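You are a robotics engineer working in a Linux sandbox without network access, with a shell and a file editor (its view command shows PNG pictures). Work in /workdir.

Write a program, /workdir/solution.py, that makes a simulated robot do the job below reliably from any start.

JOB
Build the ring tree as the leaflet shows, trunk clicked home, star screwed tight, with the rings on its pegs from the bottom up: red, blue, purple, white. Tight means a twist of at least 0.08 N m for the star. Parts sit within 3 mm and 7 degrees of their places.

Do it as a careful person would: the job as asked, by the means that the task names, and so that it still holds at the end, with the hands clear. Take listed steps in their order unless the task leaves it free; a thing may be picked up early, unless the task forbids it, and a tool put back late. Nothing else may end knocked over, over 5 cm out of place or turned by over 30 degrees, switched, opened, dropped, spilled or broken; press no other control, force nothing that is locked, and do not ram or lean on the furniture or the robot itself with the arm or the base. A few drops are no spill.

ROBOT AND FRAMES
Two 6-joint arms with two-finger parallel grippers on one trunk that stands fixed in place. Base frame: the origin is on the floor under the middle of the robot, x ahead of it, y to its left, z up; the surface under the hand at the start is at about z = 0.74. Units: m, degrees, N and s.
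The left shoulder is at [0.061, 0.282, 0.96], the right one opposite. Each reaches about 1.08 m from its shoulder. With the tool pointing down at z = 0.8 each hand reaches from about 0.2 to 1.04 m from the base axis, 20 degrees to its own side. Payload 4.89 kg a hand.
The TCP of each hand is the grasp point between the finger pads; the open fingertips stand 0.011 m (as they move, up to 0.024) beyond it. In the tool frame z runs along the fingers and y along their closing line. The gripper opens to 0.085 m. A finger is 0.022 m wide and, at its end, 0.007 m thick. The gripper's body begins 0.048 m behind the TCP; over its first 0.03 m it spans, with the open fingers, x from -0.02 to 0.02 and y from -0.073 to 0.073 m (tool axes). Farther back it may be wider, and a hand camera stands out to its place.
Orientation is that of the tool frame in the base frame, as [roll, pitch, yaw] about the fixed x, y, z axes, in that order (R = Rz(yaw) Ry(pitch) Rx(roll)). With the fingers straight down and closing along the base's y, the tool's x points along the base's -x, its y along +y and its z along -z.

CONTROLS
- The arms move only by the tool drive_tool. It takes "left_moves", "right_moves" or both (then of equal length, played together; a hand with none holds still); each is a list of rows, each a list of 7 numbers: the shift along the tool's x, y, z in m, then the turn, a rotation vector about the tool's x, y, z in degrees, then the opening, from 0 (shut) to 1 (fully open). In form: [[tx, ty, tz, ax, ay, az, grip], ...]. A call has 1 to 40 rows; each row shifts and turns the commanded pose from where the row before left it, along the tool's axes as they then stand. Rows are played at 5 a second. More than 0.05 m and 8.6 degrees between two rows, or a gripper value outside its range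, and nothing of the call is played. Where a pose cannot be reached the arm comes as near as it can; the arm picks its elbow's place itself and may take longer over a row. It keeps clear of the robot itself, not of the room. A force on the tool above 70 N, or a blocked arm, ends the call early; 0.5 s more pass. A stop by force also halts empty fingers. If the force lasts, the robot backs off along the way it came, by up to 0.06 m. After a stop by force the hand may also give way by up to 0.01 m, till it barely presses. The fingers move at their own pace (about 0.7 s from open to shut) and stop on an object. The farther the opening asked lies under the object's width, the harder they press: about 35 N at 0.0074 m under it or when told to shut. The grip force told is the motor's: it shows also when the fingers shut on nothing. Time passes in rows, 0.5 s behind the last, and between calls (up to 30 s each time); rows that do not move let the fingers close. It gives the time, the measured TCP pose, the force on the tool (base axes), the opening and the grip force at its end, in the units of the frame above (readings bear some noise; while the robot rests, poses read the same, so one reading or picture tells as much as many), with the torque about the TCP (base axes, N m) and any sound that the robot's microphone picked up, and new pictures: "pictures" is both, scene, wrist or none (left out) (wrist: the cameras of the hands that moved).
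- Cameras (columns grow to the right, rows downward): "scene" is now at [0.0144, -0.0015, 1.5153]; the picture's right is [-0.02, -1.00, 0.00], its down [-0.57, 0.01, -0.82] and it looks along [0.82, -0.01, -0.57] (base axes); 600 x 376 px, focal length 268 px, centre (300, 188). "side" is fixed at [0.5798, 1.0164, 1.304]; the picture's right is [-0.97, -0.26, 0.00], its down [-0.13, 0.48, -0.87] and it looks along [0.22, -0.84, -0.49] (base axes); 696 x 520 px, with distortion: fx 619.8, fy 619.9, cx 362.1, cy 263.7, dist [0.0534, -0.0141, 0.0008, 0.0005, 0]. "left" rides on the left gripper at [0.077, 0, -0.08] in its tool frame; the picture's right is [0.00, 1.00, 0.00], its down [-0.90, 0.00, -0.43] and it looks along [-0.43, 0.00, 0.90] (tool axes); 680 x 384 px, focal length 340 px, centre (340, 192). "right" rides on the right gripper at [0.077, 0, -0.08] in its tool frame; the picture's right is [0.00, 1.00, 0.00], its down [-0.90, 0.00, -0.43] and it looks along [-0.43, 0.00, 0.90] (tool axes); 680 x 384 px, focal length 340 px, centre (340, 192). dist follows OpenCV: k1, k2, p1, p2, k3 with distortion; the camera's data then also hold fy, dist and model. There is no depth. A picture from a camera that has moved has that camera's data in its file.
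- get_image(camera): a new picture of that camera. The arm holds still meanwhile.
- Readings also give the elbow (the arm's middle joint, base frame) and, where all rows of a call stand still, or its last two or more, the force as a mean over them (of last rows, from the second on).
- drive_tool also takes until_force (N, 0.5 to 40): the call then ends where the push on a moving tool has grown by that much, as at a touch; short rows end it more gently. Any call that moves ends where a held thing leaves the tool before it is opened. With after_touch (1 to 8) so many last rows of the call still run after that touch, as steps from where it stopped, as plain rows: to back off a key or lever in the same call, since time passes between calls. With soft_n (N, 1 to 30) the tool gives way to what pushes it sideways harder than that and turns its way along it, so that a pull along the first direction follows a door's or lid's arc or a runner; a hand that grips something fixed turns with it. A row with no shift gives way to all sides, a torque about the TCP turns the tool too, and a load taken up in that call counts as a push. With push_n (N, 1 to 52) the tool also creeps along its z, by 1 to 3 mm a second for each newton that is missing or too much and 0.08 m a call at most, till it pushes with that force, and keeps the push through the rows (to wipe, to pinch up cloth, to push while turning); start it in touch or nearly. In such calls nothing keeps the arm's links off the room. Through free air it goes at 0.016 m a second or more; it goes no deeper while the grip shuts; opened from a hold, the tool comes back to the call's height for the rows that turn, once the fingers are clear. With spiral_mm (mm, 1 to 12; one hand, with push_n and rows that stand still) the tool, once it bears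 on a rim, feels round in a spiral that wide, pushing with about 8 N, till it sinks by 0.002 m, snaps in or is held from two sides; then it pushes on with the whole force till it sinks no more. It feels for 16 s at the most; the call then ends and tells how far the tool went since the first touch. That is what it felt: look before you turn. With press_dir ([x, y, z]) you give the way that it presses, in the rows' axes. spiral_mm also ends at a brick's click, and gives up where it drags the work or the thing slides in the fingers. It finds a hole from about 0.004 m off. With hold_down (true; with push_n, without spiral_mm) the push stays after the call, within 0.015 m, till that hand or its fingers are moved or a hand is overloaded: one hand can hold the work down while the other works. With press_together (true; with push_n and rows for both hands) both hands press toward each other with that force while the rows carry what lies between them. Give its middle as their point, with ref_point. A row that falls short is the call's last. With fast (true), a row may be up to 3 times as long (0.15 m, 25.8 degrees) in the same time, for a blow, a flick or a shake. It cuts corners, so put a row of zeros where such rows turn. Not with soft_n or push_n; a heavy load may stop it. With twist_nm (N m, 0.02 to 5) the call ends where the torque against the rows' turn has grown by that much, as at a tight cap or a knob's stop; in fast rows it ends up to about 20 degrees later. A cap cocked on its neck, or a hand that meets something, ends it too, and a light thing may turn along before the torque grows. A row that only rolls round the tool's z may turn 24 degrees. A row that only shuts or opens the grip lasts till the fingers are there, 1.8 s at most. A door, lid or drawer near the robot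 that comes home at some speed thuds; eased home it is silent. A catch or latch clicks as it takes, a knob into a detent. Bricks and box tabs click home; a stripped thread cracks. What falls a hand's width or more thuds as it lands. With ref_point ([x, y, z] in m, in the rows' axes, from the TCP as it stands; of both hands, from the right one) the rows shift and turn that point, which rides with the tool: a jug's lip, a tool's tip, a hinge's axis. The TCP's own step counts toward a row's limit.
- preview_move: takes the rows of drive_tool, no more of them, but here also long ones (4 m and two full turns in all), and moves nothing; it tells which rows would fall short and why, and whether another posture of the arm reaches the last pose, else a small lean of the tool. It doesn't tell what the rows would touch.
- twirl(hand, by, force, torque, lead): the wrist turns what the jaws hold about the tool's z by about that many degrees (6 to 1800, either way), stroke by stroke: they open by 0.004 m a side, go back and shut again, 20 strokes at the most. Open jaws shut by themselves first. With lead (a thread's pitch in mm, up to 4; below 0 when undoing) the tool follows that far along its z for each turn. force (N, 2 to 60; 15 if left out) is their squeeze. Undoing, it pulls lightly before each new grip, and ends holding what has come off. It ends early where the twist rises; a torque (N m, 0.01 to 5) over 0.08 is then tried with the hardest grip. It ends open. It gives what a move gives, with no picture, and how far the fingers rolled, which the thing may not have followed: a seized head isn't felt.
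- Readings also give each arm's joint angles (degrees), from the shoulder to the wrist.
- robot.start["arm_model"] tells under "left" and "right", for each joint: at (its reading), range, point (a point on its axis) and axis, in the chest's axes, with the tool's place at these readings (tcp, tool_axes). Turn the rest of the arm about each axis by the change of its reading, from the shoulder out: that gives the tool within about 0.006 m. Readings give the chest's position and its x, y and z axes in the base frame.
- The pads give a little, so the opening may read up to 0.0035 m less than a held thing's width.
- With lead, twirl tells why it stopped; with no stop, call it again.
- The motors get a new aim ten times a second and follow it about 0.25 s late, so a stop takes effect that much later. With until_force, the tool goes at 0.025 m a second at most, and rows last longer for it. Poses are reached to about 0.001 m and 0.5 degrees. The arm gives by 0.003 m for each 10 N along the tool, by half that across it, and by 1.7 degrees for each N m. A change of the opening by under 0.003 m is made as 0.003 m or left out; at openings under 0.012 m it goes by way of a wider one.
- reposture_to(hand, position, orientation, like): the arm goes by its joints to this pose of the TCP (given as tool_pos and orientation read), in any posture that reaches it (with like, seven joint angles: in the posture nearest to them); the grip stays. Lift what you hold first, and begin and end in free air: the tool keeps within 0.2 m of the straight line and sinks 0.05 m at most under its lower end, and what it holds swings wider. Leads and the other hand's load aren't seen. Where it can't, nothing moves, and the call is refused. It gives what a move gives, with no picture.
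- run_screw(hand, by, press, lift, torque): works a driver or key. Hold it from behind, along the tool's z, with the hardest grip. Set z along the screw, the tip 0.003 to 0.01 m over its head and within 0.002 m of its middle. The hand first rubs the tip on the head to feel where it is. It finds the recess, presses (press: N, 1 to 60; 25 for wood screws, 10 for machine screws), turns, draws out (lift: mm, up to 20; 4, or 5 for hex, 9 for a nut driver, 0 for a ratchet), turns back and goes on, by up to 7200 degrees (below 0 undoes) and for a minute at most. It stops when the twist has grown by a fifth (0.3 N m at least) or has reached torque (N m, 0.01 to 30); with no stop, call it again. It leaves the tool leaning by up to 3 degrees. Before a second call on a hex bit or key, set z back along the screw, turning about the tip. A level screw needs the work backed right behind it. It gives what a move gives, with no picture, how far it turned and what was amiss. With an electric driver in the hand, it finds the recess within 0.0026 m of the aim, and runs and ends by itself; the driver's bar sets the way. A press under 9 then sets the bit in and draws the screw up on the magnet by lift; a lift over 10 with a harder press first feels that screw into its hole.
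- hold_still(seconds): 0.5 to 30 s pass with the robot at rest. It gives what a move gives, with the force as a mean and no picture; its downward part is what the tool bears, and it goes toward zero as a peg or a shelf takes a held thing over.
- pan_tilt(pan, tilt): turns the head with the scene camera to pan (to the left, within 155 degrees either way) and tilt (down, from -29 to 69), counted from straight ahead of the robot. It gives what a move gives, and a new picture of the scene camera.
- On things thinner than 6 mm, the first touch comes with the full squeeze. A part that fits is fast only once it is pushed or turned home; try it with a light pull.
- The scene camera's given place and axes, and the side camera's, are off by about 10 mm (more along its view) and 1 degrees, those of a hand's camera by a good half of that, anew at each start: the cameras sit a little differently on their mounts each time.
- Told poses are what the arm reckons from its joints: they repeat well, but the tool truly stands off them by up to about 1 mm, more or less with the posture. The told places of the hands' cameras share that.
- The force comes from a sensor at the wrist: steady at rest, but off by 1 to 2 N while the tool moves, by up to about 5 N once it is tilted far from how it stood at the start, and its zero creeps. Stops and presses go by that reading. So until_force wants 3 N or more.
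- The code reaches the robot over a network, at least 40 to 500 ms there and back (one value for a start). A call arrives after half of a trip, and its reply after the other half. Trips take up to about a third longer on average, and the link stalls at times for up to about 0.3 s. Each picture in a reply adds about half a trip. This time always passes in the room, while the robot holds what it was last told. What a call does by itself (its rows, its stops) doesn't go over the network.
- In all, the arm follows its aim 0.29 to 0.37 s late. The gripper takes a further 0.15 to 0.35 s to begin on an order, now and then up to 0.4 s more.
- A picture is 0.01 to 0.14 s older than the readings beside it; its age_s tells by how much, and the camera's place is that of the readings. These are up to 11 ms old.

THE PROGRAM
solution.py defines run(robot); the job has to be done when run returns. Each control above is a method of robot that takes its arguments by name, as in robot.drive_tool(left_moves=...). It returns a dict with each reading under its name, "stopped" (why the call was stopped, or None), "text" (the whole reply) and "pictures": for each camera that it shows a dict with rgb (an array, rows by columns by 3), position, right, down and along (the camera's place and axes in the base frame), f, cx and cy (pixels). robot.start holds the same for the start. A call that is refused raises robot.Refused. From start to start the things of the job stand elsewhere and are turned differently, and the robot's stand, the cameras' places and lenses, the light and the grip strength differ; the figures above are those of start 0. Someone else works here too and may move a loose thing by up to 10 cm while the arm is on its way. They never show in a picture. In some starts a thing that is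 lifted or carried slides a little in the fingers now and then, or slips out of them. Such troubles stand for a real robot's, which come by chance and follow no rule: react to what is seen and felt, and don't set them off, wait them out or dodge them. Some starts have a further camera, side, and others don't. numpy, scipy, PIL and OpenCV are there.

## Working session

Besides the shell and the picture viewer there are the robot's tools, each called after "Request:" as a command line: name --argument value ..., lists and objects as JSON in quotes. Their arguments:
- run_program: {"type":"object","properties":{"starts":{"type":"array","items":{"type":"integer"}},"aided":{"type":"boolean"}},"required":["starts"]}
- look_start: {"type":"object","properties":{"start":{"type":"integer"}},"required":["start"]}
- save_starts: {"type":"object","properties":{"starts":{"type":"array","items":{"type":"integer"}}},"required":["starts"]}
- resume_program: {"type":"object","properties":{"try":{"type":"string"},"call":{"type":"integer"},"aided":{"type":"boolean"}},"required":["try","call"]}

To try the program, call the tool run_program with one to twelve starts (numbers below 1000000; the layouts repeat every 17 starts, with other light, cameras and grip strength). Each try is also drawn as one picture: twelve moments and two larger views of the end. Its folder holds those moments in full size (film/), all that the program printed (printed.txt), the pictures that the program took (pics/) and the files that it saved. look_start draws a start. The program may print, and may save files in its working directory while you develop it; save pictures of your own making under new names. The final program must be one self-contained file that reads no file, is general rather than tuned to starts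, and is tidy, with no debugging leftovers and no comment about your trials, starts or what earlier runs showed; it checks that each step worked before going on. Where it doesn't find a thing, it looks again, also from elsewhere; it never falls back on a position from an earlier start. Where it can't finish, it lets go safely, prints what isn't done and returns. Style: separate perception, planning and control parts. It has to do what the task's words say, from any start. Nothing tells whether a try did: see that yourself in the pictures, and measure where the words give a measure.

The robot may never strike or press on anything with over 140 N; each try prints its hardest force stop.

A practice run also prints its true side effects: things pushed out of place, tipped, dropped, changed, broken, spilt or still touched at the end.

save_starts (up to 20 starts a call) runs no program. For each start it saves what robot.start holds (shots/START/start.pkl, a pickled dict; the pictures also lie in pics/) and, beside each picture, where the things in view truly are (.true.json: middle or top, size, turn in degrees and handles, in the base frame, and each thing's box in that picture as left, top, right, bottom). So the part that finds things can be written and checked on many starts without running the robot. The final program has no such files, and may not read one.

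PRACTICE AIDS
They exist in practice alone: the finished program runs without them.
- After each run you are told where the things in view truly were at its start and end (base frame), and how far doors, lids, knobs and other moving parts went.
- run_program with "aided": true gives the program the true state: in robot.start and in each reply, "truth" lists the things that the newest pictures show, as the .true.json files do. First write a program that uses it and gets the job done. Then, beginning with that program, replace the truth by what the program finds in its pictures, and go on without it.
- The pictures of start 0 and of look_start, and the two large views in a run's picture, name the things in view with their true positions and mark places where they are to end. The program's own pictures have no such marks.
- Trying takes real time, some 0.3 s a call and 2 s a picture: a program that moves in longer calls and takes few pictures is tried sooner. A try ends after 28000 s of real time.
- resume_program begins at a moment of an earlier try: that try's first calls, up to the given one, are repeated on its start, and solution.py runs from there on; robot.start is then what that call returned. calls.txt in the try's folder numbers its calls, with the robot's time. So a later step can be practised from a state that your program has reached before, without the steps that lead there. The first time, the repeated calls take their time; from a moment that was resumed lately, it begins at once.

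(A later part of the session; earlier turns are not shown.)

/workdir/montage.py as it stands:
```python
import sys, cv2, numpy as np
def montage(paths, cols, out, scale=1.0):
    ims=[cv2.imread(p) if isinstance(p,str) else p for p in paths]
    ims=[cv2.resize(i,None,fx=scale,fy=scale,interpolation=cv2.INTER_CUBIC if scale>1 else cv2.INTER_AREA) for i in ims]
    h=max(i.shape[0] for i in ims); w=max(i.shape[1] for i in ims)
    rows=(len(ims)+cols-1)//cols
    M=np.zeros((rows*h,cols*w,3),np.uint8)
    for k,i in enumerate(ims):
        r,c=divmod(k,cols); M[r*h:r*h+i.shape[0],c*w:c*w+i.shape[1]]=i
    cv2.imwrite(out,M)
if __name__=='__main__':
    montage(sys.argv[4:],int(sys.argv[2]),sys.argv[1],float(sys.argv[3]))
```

View /workdir/v/a.png

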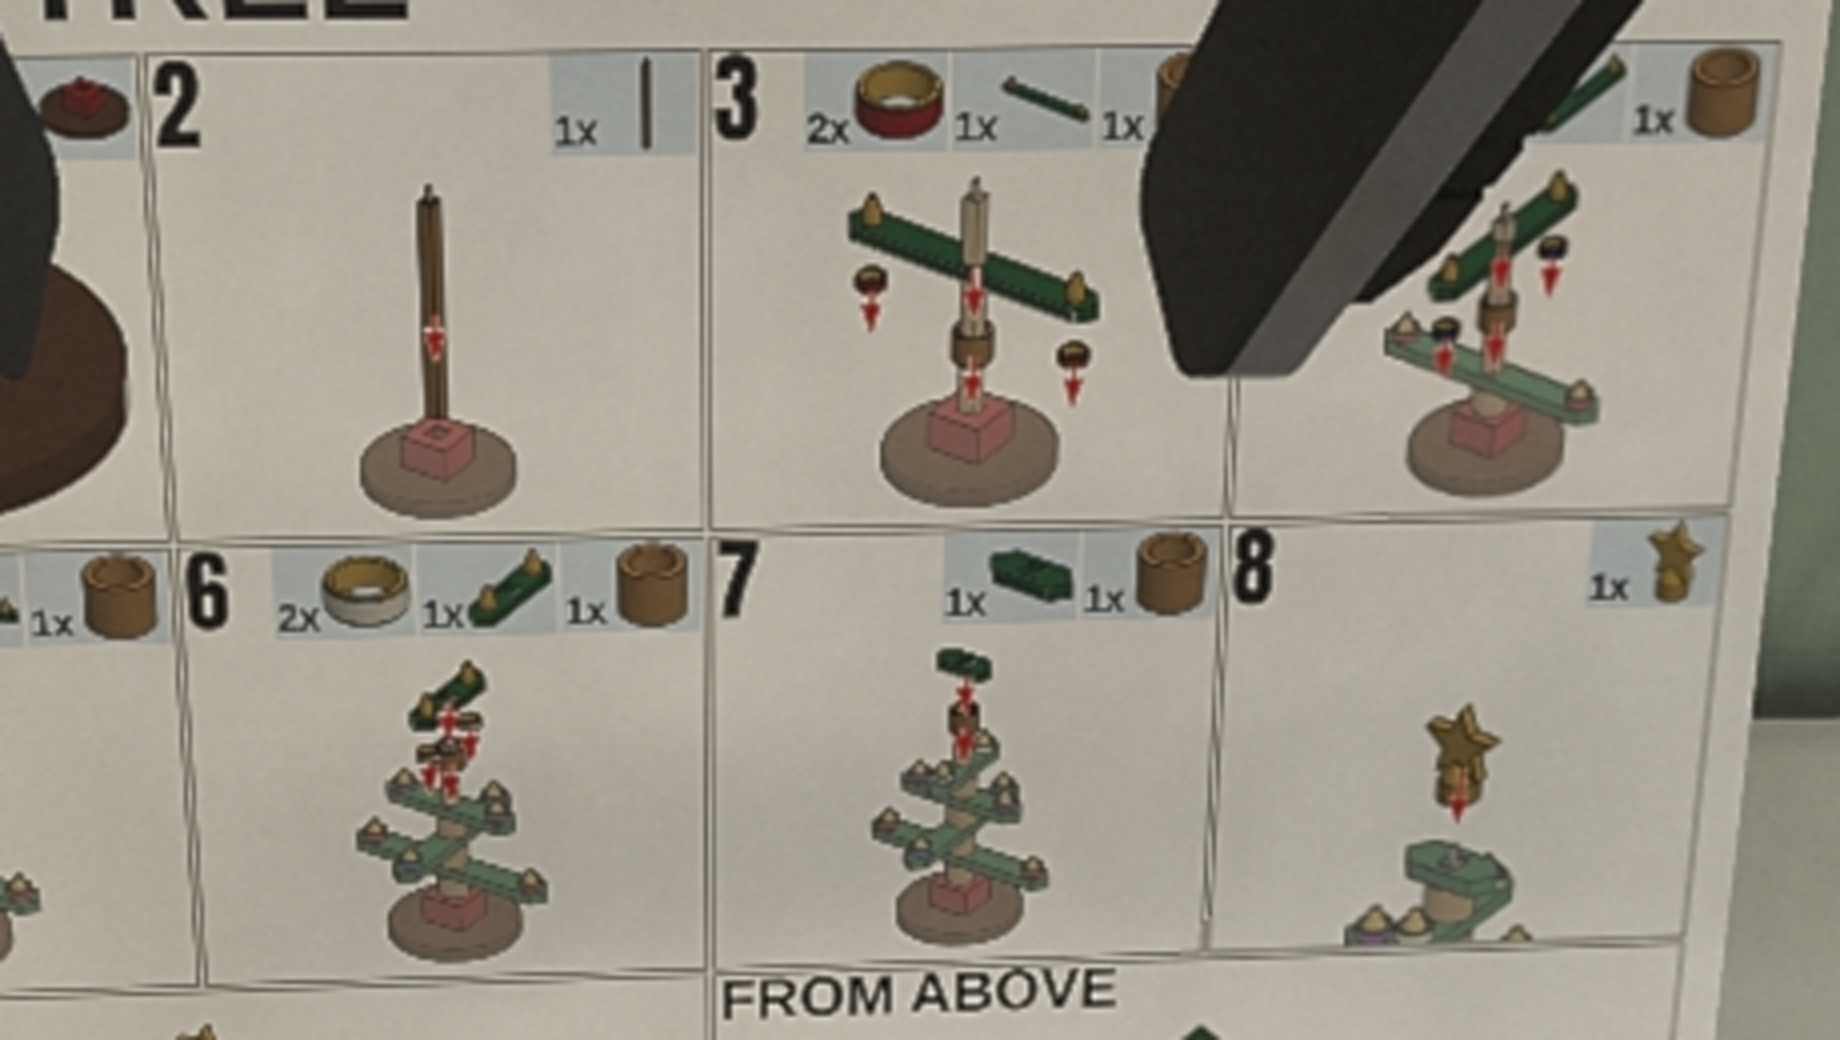

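View /workdir/v/b.png

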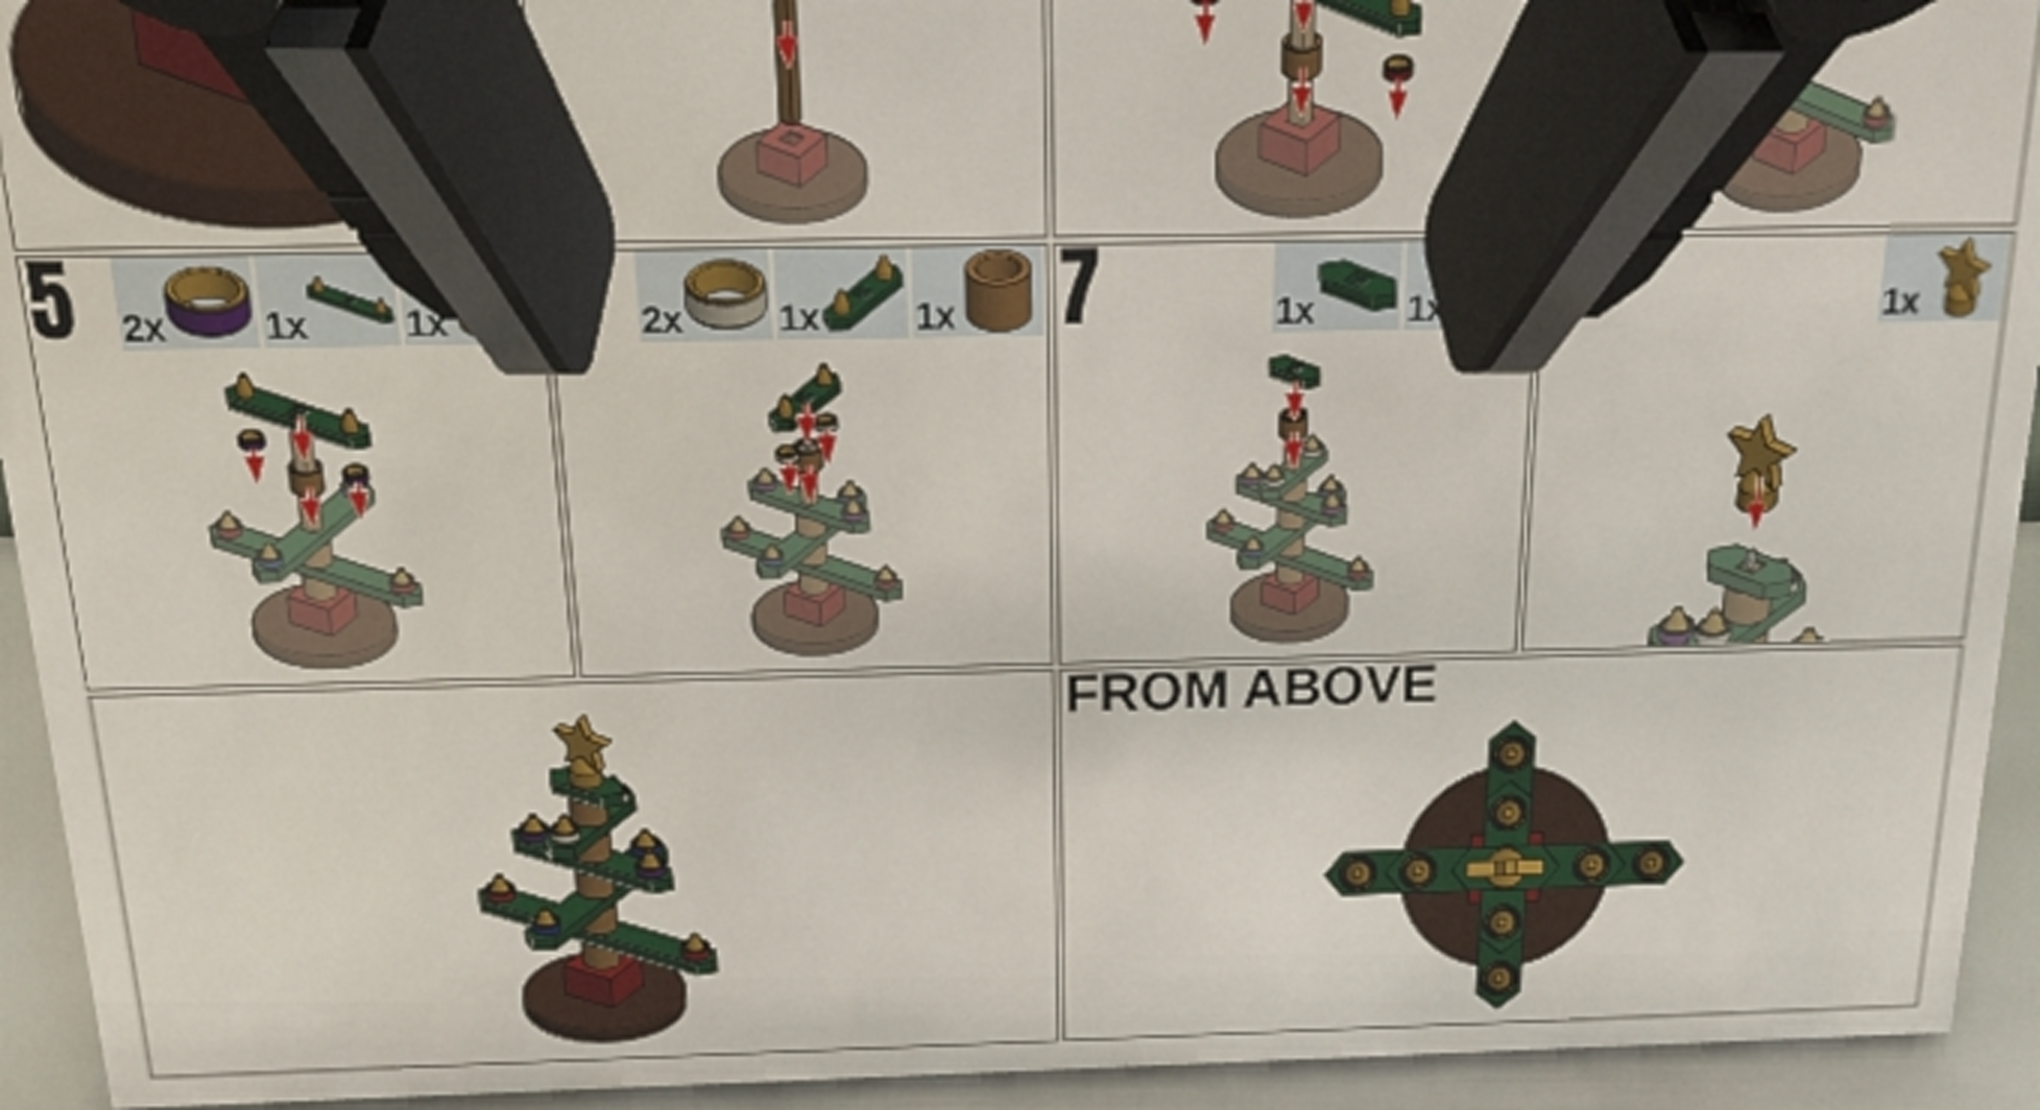

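```bash
cd /workdir
python3 - <<'E'
import json,pickle,numpy as np
import cv2
from montage import montage
ims=[]
for s in range(17):
    th=json.load(open(f'shots/{s}/pics/000_scene.true.json'))['things']
    dl=lambda c:np.hypot(c[0]-.06,c[1]-.42); dr=lambda c:np.hypot(c[0]-.06,c[1]+.42)
    b=[t for t in th if 'base' in t['name']][0]
    print(s,'base',b['centre'][:2],b['yaw'],'dL %.2f dR %.2f'%(dl(b['centre']),dr(b['centre'])),
      'boughs dL',[round(float(dl(t['centre'])),2) for t in th if 'bough' in t['name']],
      'small min',max(round(float(min(dl(t['centre']),dr(t['centre']))),2) for t in th if 'ring' in t['name'] or 'bead' in t['name']),
      'small maxL',max(round(float(dl(t['centre'])),2) for t in th if 'ring' in t['name'] or 'bead' in t['name']),
      'maxR',max(round(float(dr(t['centre'])),2) for t in th if 'ring' in t['name'] or 'bead' in t['name']))
    C=np.array([t['centre'][:2] for t in th]); D=np.linalg.norm(C[:,None]-C,axis=2)+np.eye(16)
    print('    x',C[:,0].min(),C[:,0].max(),'y',C[:,1].min(),C[:,1].max(),'mind %.3f'%D.min())
    # rectified view from the hand cameras
    d=pickle.load(open(f'shots/{s}/start.pkl','rb'))
    X,Y=np.meshgrid(np.arange(1.2,0.4,-0.0025),np.arange(0.75,-0.6,-0.0025),indexing='ij')
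    P=np.stack([X,Y,0*X+0.745],-1); p=d['pictures']['scene']; q=P-p['position']
    u=p['cx']+p['f']*(q@p['right'])/(q@p['along']); v=p['cy']+p['f']*(q@p['down'])/(q@p['along'])
    im=cv2.remap(p['rgb'][...,::-1],u.astype('f4'),v.astype('f4'),cv2.INTER_CUBIC)
    for yy in (.42,-.42):
        cv2.circle(im,(int((.75-yy)/.0025),int((1.2-.06)/.0025)),int(.915/.0025),(255,0,0),1)
    cv2.putText(im,str(s),(5,25),0,1,(0,0,255),2)
    ims.append(im)
montage(ims,4,'v/a.png',0.9)
E
```

```text
0 base [0.78, 0.178] -85.0 dL 0.76 dR 0.94 boughs dL [0.69, 0.9, 0.55, 0.83] small min 0.92 small maxL 1.01 maxR 0.99
    x 0.593 0.94 y -0.312 0.473 mind 0.064
1 base [0.764, 0.247] 28.0 dL 0.72 dR 0.97 boughs dL [0.86, 0.67, 0.5, 0.67] small min 0.98 small maxL 0.98 maxR 1.07
    x 0.553 0.942 y -0.171 0.548 mind 0.056
2 base [0.876, 0.196] -117.0 dL 0.85 dR 1.02 boughs dL [0.64, 0.84, 0.55, 0.74] small min 0.98 small maxL 1.01 maxR 0.99
    x 0.535 0.957 y -0.256 0.549 mind 0.075
3 base [0.848, 0.237] 137.0 dL 0.81 dR 1.03 boughs dL [0.58, 0.73, 0.59, 0.86] small min 0.97 small maxL 0.97 maxR 1.0
    x 0.52 0.94 y -0.155 0.552 mind 0.048
4 base [0.723, 0.181] 136.0 dL 0.70 dR 0.89 boughs dL [0.63, 0.86, 0.56, 0.73] small min 0.95 small maxL 1.05 maxR 1.03
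    x 0.565 0.948 y -0.25 0.48 mind 0.054
5 base [0.762, 0.246] 111.0 dL 0.72 dR 0.97 boughs dL [0.64, 0.89, 0.54, 0.69] small min 0.92 small maxL 0.92 maxR 1.03
    x 0.572 0.945 y -0.234 0.511 mind 0.049
6 base [0.768, 0.21] 78.0 dL 0.74 dR 0.95 boughs dL [0.64, 0.81, 0.53, 0.91] small min 0.96 small maxL 0.99 maxR 0.97
    x 0.554 0.974 y -0.231 0.466 mind 0.050
7 base [0.943, -0.006] 94.0 dL 0.98 dR 0.98 boughs dL [0.69, 0.85, 0.73, 0.78] small min 0.91 small maxL 0.96 maxR 1.21
    x 0.591 0.971 y -0.182 0.584 mind 0.059
8 base [0.868, 0.207] -174.0 dL 0.84 dR 1.02 boughs dL [0.66, 0.84, 0.59, 0.76] small min 0.91 small maxL 0.99 maxR 0.93
    x 0.587 0.909 y -0.085 0.543 mind 0.050
9 base [0.656, 0.22] -158.0 dL 0.63 dR 0.87 boughs dL [0.96, 0.89, 0.77, 0.6] small min 1.0 small maxL 1.02 maxR 1.1
    x 0.656 1.013 y -0.128 0.546 mind 0.054
10 base [0.742, 0.158] -83.0 dL 0.73 dR 0.89 boughs dL [0.65, 0.78, 0.54, 0.91] small min 0.98 small maxL 1.06 maxR 1.03
    x 0.574 0.987 y -0.184 0.503 mind 0.054
11 base [0.769, 0.014] 160.0 dL 0.82 dR 0.83 boughs dL [0.75, 0.86, 0.56, 0.88] small min 0.95 small maxL 1.06 maxR 1.05
    x 0.589 0.952 y -0.297 0.328 mind 0.067
12 base [0.904, 0.14] 29.0 dL 0.89 dR 1.01 boughs dL [0.7, 0.82, 0.66, 0.91] small min 0.99 small maxL 1.08 maxR 0.99
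    x 0.569 1.005 y -0.266 0.508 mind 0.051
13 base [0.8, 0.28] 5.0 dL 0.75 dR 1.02 boughs dL [0.72, 0.86, 0.6, 0.9] small min 0.95 small maxL 0.95 maxR 1.1
    x 0.579 0.973 y -0.175 0.579 mind 0.066
14 base [0.902, 0.104] 87.0 dL 0.90 dR 0.99 boughs dL [0.71, 0.88, 0.58, 0.79] small min 0.96 small maxL 1.06 maxR 1.0
    x 0.608 0.96 y -0.247 0.423 mind 0.052
15 base [0.84, 0.214] 168.0 dL 0.81 dR 1.01 boughs dL [0.74, 0.98, 0.55, 0.9] small min 1.0 small maxL 1.0 maxR 1.16
    x 0.607 1.031 y -0.258 0.576 mind 0.053
16 base [0.847, 0.301] -92.0 dL 0.80 dR 1.07 boughs dL [0.72, 0.91, 0.62, 0.82] small min 0.95 small maxL 0.95 maxR 1.18
    x 0.625 0.994 y -0.023 0.631 mind 0.061
```

View /workdir/v/a.png

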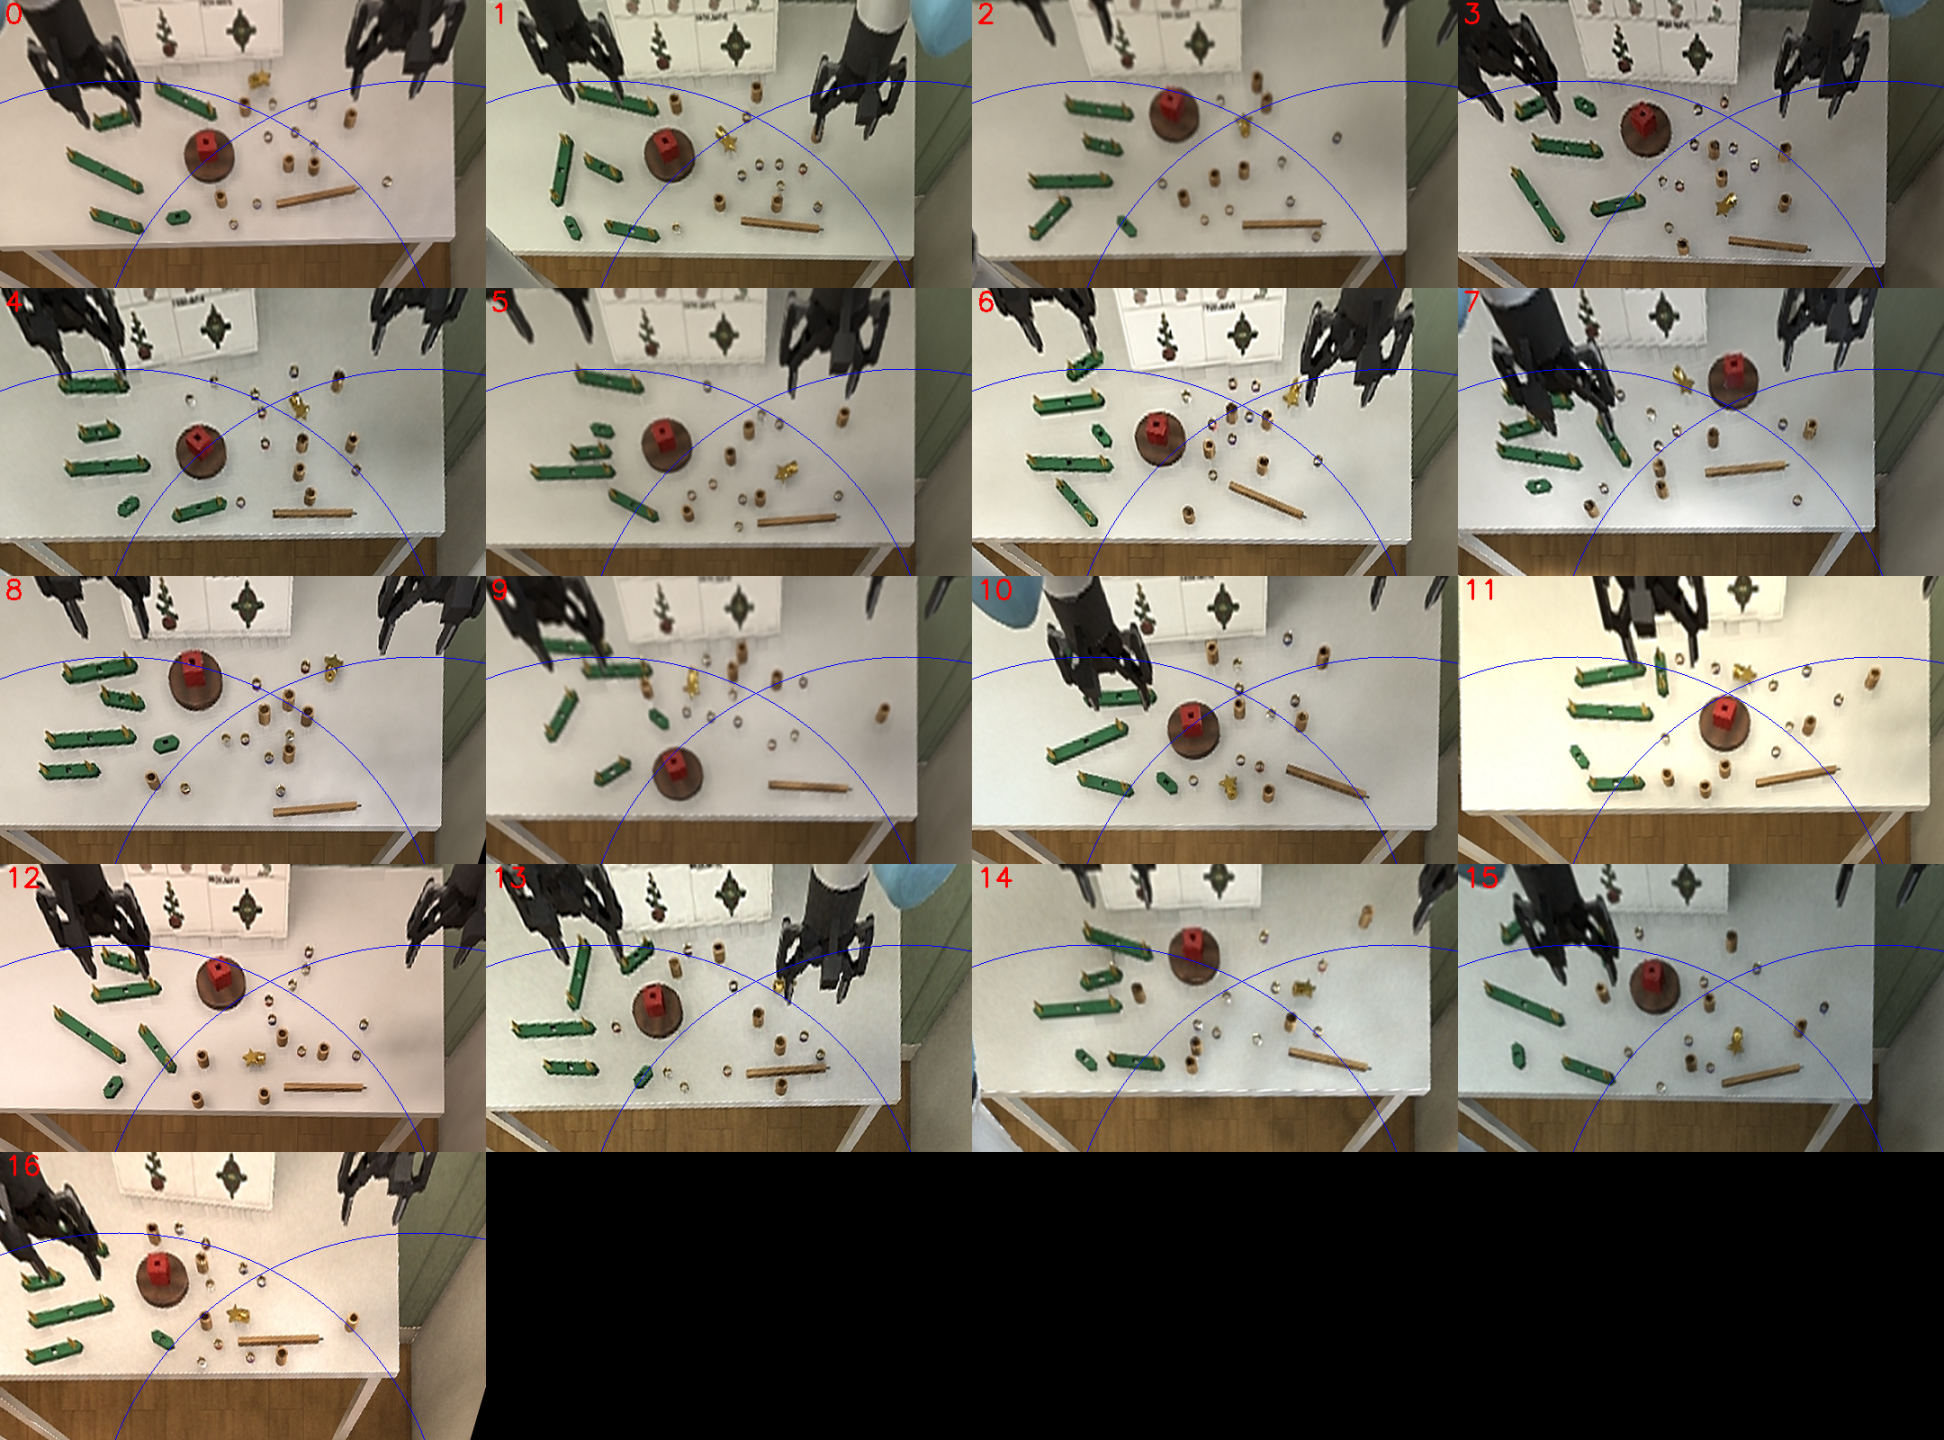

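```bash
cd /workdir && python3 - <<'E'
import pickle,numpy as np
from scipy.spatial.transform import Rotation as Rot
np.set_printoptions(precision=4,suppress=True,linewidth=160)
for s in range(0,17,2):
    d=pickle.load(open(f'shots/{s}/start.pkl','rb'))
    for h in ('left','right'):
        p=np.array(d[h+'_tool_pos']);R=Rot.from_euler('xyz',d[h+'_orientation'],degrees=True).as_matrix()
        c=d['pictures'][h]; m=d['arm_model'][h]
        P=np.array(m['point']);A=np.array(m['axis'])
        print(s,h[0],R.T@(c['position']-p),R.T@c['along'],R.T@c['right'],'|',P[0],np.linalg.norm(P[1]-P[0]).round(4),
          np.array([np.linalg.norm(np.cross(P[3]-P[1],A[1])),np.linalg.norm(np.cross(P[4]-P[3],A[1])),(P[5]-P[0])@A[1],np.linalg.norm(P[6]-P[5]),(P[6]-P[5])@A[5],(P[6]-P[5])@A[6],np.linalg.norm(m['tcp']-P[6])]),d['chest position'])
E
python3 montage.py v/a.png 4 0.7 shots/{1,2,3,4,5,6,7,8}/pics/000_left.png shots/{9,10,11,12,13,14,15,16}/pics/000_right.png
```

```text
0 l [ 0.077   0.0006 -0.0796] [-0.4309 -0.0006  0.9024] [0.0007 1.     0.001 ] | [0.06 0.42 0.  ] 0.138 [ 0.425   0.392  -0.134   0.1414  0.1001 -0.0999  0.1421] [0.0001, 0.0, 0.96]
0 r [ 0.0758 -0.0001 -0.0802] [-0.4307 -0.0004  0.9025] [0.0009 1.     0.001 ] | [ 0.06 -0.42  0.  ] 0.138 [ 0.425   0.392   0.134   0.1414 -0.1     0.1     0.142 ] [0.0001, 0.0, 0.96]
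2 l [ 0.0767 -0.0009 -0.0794] [-0.4321  0.0003  0.9019] [-0.0008  1.     -0.0008] | [0.06 0.42 0.  ] 0.138 [ 0.425   0.392  -0.134   0.1414  0.0999 -0.1001  0.142 ] [0.0, 0.0001, 0.9601]
2 r [ 0.0784  0.0002 -0.0805] [-0.4328 -0.      0.9016] [-0.0007  1.     -0.0002] | [ 0.06 -0.42  0.  ] 0.138 [ 0.425   0.392   0.134   0.1414 -0.1     0.1     0.1421] [0.0, 0.0001, 0.9601]
4 l [ 0.0764  0.0003 -0.0797] [-0.431  -0.0008  0.9023] [-0.0012  1.      0.0002] | [0.06 0.42 0.  ] 0.138 [ 0.425   0.392  -0.134   0.1414  0.1    -0.1     0.1421] [-0.0, 0.0, 0.9599]
4 r [ 0.0769 -0.0011 -0.0806] [-0.4299 -0.0008  0.9028] [-0.0007  1.      0.0005] | [ 0.06 -0.42  0.  ] 0.138 [ 0.425   0.3919  0.1341  0.1414 -0.1     0.1     0.1421] [-0.0, 0.0, 0.9599]
6 l [ 0.0764  0.0003 -0.0796] [-0.4279  0.0005  0.9039] [0.0029 1.     0.0007] | [0.06 0.42 0.  ] 0.138 [ 0.425   0.392  -0.134   0.1414  0.1    -0.1     0.142 ] [-0.0002, 0.0, 0.9599]
6 r [ 0.0759 -0.0005 -0.0804] [-0.4281  0.0001  0.9036] [0.002  1.     0.0008] | [ 0.06 -0.42  0.  ] 0.138 [ 0.425   0.392   0.134   0.1414 -0.0999  0.1     0.142 ] [-0.0002, 0.0, 0.9599]
8 l [ 0.0761  0.0007 -0.0791] [-0.429   0.0001  0.9033] [-0.0005  1.     -0.0003] | [0.06 0.42 0.  ] 0.138 [ 0.425   0.392  -0.134   0.1414  0.1    -0.1     0.142 ] [-0.0001, 0.0, 0.9598]
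8 r [ 0.0761 -0.0012 -0.0804] [-0.4287 -0.0001  0.9034] [-0.0006  1.     -0.0001] | [ 0.06 -0.42  0.  ] 0.138 [ 0.425   0.392   0.1339  0.1415 -0.1001  0.1     0.1421] [-0.0001, 0.0, 0.9598]
10 l [ 0.0762  0.0005 -0.0796] [-0.4292 -0.0002  0.9032] [-0.0007  1.     -0.0002] | [0.06 0.42 0.  ] 0.1379 [ 0.425   0.392  -0.134   0.1414  0.1    -0.1     0.142 ] [-0.0001, -0.0001, 0.9598]
10 r [ 0.0763 -0.0012 -0.0807] [-0.4302 -0.0008  0.9027] [-0.0006  1.      0.0007] | [ 0.06 -0.42  0.  ] 0.138 [ 0.425   0.392   0.134   0.1414 -0.1     0.1     0.142 ] [-0.0001, -0.0001, 0.9598]
12 l [ 0.0773 -0.0006 -0.0798] [-0.4309 -0.0012  0.9024] [0.0021 1.     0.0024] | [0.06 0.42 0.  ] 0.138 [ 0.425   0.3919 -0.1341  0.1414  0.1    -0.1     0.1421] [0.0, -0.0001, 0.9599]
12 r [ 0.0777  0.001  -0.0803] [-0.4302 -0.0003  0.9028] [0.0016 1.     0.0011] | [ 0.06 -0.42  0.  ] 0.138 [ 0.425   0.392   0.1339  0.1415 -0.1001  0.1     0.142 ] [0.0, -0.0001, 0.9599]
14 l [ 0.0758 -0.0005 -0.0795] [-0.4302  0.0001  0.9027] [0.0003 1.     0.0001] | [0.06 0.42 0.  ] 0.138 [ 0.425   0.392  -0.134   0.1414  0.1    -0.1     0.1421] [0.0002, -0.0, 0.96]
14 r [ 0.0774 -0.0011 -0.0806] [-0.4304 -0.0002  0.9027] [-0.0001  1.      0.0001] | [ 0.06 -0.42  0.  ] 0.138 [ 0.425   0.392   0.134   0.1415 -0.1001  0.1     0.142 ] [0.0002, -0.0, 0.96]
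16 l [ 0.0776 -0.0006 -0.0794] [-0.4301  0.0004  0.9028] [ 0.0001  1.     -0.0004] | [0.06 0.42 0.  ] 0.138 [ 0.425   0.392  -0.134   0.1414  0.1001 -0.0999  0.1421] [0.0, 0.0002, 0.9599]
16 r [ 0.0773  0.0011 -0.0804] [-0.431   0.0004  0.9023] [ 0.0001  1.     -0.0004] | [ 0.06 -0.42  0.  ] 0.138 [ 0.425   0.3921  0.134   0.1415 -0.1     0.1     0.1421] [0.0, 0.0002, 0.9599]
```

View /workdir/v/a.png

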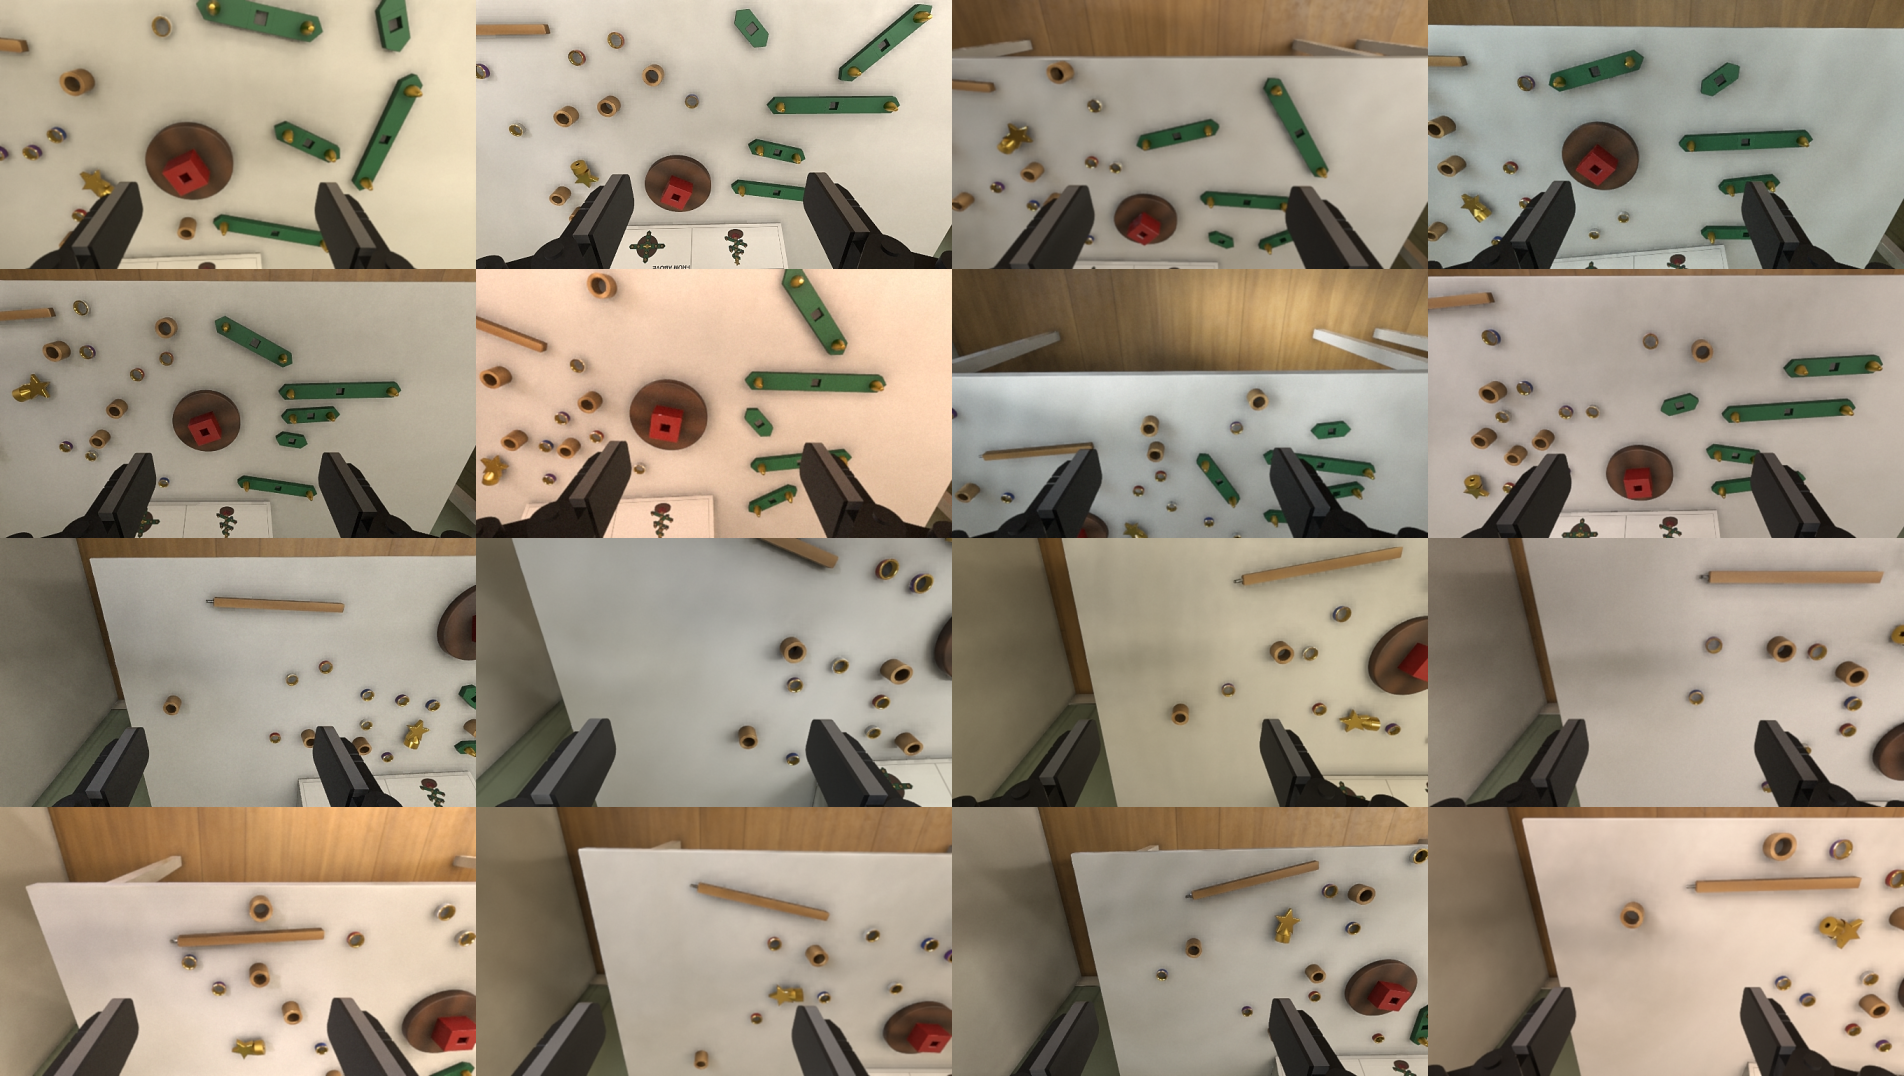

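```bash
cd /workdir && cat > lib0.py <<'E'
import numpy as np, math, pickle
from scipy.spatial.transform import Rotation as Rot
np.set_printoptions(precision=4,suppress=True,linewidth=160)
def Rz(d): return Rot.from_euler('z',d,degrees=True).as_matrix()
def Ry(d): return Rot.from_euler('y',d,degrees=True).as_matrix()
def Rx(d): return Rot.from_euler('x',d,degrees=True).as_matrix()
DOWN=np.diag([-1.,1,-1]); UP=np.array([0,0,1.])
CAM=np.array([0.077,0,-0.08]); ALONG=np.array([-0.431,0,0.9024])
def ori(az,tilt,roll=0): return Rz(az)@Ry(-tilt)@DOWN@Rz(roll)
def fk(q,s):
    q1,q2,q4,q5,q6,q7=np.radians(q); psi=-s*q1
    e=np.array([math.cos(psi),math.sin(psi),0]); n=np.array([-e[1],e[0],0])
    B=np.array([.06,.42*s,.96]); phi=q2+q4-q5
    w1=B+.425*(math.sin(q2)*e+math.cos(q2)*UP)+.392*(math.sin(q2+q4)*e+math.cos(q2+q4)*UP)
    u=math.cos(phi)*e-math.sin(phi)*UP; v=-math.sin(phi)*e-math.cos(phi)*UP
    t=v*math.sin(q6)-s*n*math.cos(q6)
    x=-u*math.cos(q7)+np.cross(-s*t,-u)*math.sin(q7)
    return w1-.134*s*n+.1*u+.242*t, np.c_[x,np.cross(t,x),t]
def ik(p,R,s):
    t=R[:,2]; d=p-.242*t-np.array([.06,.42*s,.96]); r=math.hypot(d[0],d[1])
    psi=math.atan2(d[1],d[0])+s*math.asin(.134/r)
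    e=np.array([math.cos(psi),math.sin(psi),0]); n=np.array([-e[1],e[0],0])
    q6=math.acos(-s*t@n); phi=math.atan2(-t@e,-t[2]); u=math.cos(phi)*e-math.sin(phi)*UP
    w=d-.1*u; a,b=w@e,w[2]; c=(a*a+b*b-.425**2-.392**2)/(2*.425*.392)
    if abs(c)>1: return None
    q4=math.acos(c); q2=math.atan2(a,b)-math.atan2(.392*math.sin(q4),.425+.392*c)
    q7=math.atan2(R[:,0]@np.cross(-s*t,-u),-R[:,0]@u)
    return np.degrees([-s*psi,q2,q4,q2+q4-phi,q6,q7])
LOG=[]
class H:
    def __init__(s,robot,side):
        s.r=robot; s.side=side; s.last=robot.start; s.grip=1.0; s.s=1 if side=='left' else -1
    def pose(s):
        return np.array(s.last[s.side+'_tool_pos']), Rot.from_euler('xyz',s.last[s.side+'_orientation'],degrees=True).as_matrix()
    def rows(s,p0,R0,p1,R1,g,step=0.04,turn=8.0):
        rv=Rot.from_matrix(R0.T@R1).as_rotvec(degrees=True)
        n=max(1,int(math.ceil(max(np.linalg.norm(p1-p0)/step,np.linalg.norm(rv)/turn))))
        out=[];R=R0
        for i in range(n):
            out.append([float(v) for v in list(R.T@(p1-p0)/n)+list(rv/n)+[g]])
            R=R@Rot.from_rotvec(rv/n,degrees=True).as_matrix()
        return out
    def drive(s,rows,tag='',**k):
        s.last=s.r.drive_tool(**{s.side+'_moves':rows},**k); LOG.append((s.side,tag,s.last)); return s.last
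    def say(s,tag=''):
        r=s.last; h=s.side
        extra=[l for l in r['text'].split('\n') if not l.startswith(('left','right','chest','head','time_s'))]
        print(tag,r['time_s'],r[h+'_tool_pos'],r[h+'_orientation'],'F',r[h+'_ft_force'],'T',r[h+'_ft_torque'],'w',r[h+'_width'],r[h+'_grip_force'],r['stopped'],extra)
    def go(s,p,R=None,g=None,step=0.04,**k):
        p0,R0=s.pose()
        if g is not None: s.grip=g
        rows=s.rows(p0,R0,np.array(p,float),R0 if R is None else R,s.grip,step)
        while len(rows)>40:
            s.drive(rows[:40]); rows=rows[40:]
        return s.drive(rows,**k)
    def goj(s,p,R,g=None,**k):
        if g is not None: s.grip=g
        p0,R0=s.pose(); q0=ik(p0,R0,s.s); q1=ik(np.array(p,float),R,s.s)
        if q1 is None or abs(q1[5])>174: print('unreachable',p,q1); return None
        n=max(1,int(np.abs(q1-q0).max()/6)); rows=[]
        for i in range(1,n+1):
            p1,R1=fk(q0+(q1-q0)*i/n,s.s); rows+=s.rows(p0,R0,p1,R1,s.grip,.049,8.5); p0,R0=p1,R1
        while len(rows)>40:
            s.drive(rows[:40]); rows=rows[40:]
        return s.drive(rows,**k)
    def look(s,target,R,dist,tag='',**k):
        p=np.array(target)-R@(CAM+dist*ALONG)
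        r=s.goj(p,R,pictures='wrist',tag=tag,**k)
        if r is None: return
        p1,R1=s.pose(); c=r['pictures'][s.side]
        print(len(LOG),tag,'err',p1-p,Rot.from_matrix(R.T@R1).as_rotvec(degrees=True).round(2),'cam',R1.T@(c['position']-p1),R1.T@c['along'],'fk',fk(np.delete(r[s.side+'_joint angles'],2),s.s)[0]-p1,r['stopped'] or '')
        return r
def save():
    pickle.dump(LOG,open('log.pkl','wb'))
E
cat lib0.py > solution.py; cat >> solution.py <<'E'
def run(robot):
    L=H(robot,'left'); Rr=H(robot,'right')
    B=[0.78,0.178,0.79]
    for az,t,roll,d in ((0,0,0,.2),(-60,0,0,.2),(-120,0,0,.2),(60,0,0,.2),(120,0,0,.2),(0,-22,0,.17),(0,30,0,.17),(-45,30,0,.22),(45,25,0,.3)):
        L.look(B,ori(az,t,roll),d,'base')
    M=[0.607,0.441,0.75]
    for az,t,roll,d in ((-18,0,0,.19),(-18,-24,0,.165),(-18,35,0,.17),(-108,30,0,.2)):
        L.look(M,ori(az,t,roll),d,'medium')
    L.go([0.6,0.3,0.9])
    for az,t,roll,d in ((0,-24,0,.15),(0,30,0,.16)):
        L.look([0.625,0.272,0.75],ori(az,t,roll),d,'top')
    for az,t,roll,d in ((0,-24,0,.16),(0,30,0,.17)):
        L.look([0.63,0.13,0.755],ori(az,t,roll),d,'bead')
    L.go([0.6,0.13,0.95])
    for az,t,roll,d in ((-90,25,0,.18),):
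        L.look([0.655,0.0,0.75],ori(az,t,roll),d,'foot')
    L.go([0.7,0.1,0.95])
    for az,t,roll,d in ((-25,25,0,.16),(-60,35,0,.17),(-25,30,150,.17),(-25,30,90,.17),(-25,30,-90,.17)):
        L.look([0.985,0.025,0.752],ori(az,t,roll),d,'star')
    L.goj([0.6,0.3,1.0],ori(0,0))
    for az,t,roll,d in ((10,-24,0,.16),(10,35,0,.16),(100,30,0,.17)):
        Rr.look([0.69,-0.235,0.747],ori(az,t,roll),d,'stud')
    for az,t,roll,d in ((10,-24,0,.17),(10,35,0,.16)):
        Rr.look([0.655,-0.02,0.747],ori(az,t,roll),d,'foot')
    Rr.look([0.67,-0.125,0.747],ori(10,-24),.2,'trunk')
    Rr.goj([0.6,-0.2,1.0],ori(0,0))
    for az,t,roll,d in ((0,0,0,.2),(-60,0,0,.2),(60,0,0,.2),(120,0,0,.2),(30,25,0,.2)):
        Rr.look([0.78,-0.08,0.75],ori(az,t,roll),d,'rings')
    Rr.goj([0.6,-0.25,1.0],ori(0,0))
    L.goj([0.62,0.15,0.95],ori(0,0))
    Rr.goj([0.55,-0.15,0.97],ori(70,60))
    Rr.look([0.60,0.15,1.02],ori(70,65),.33,'hand')
    for roll,g in ((90,1),(90,.35),(90,0),(180-10,0.35),(0,0.35)):
        L.goj([0.62,0.15,0.95],ori(-20,0,roll),g,pictures='wrist',tag='fingers'); L.say()
        Rr.drive([[0,0,0,0,0,0,1]],pictures='wrist',tag='hand'); LOG.append(('right','handimg',robot.get_image(camera='right')))
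    LOG.append(('scene','scene',robot.get_image(camera='scene')))
    print(LOG[-1][2].keys())
    save()
E
```

```text
(no output)
```

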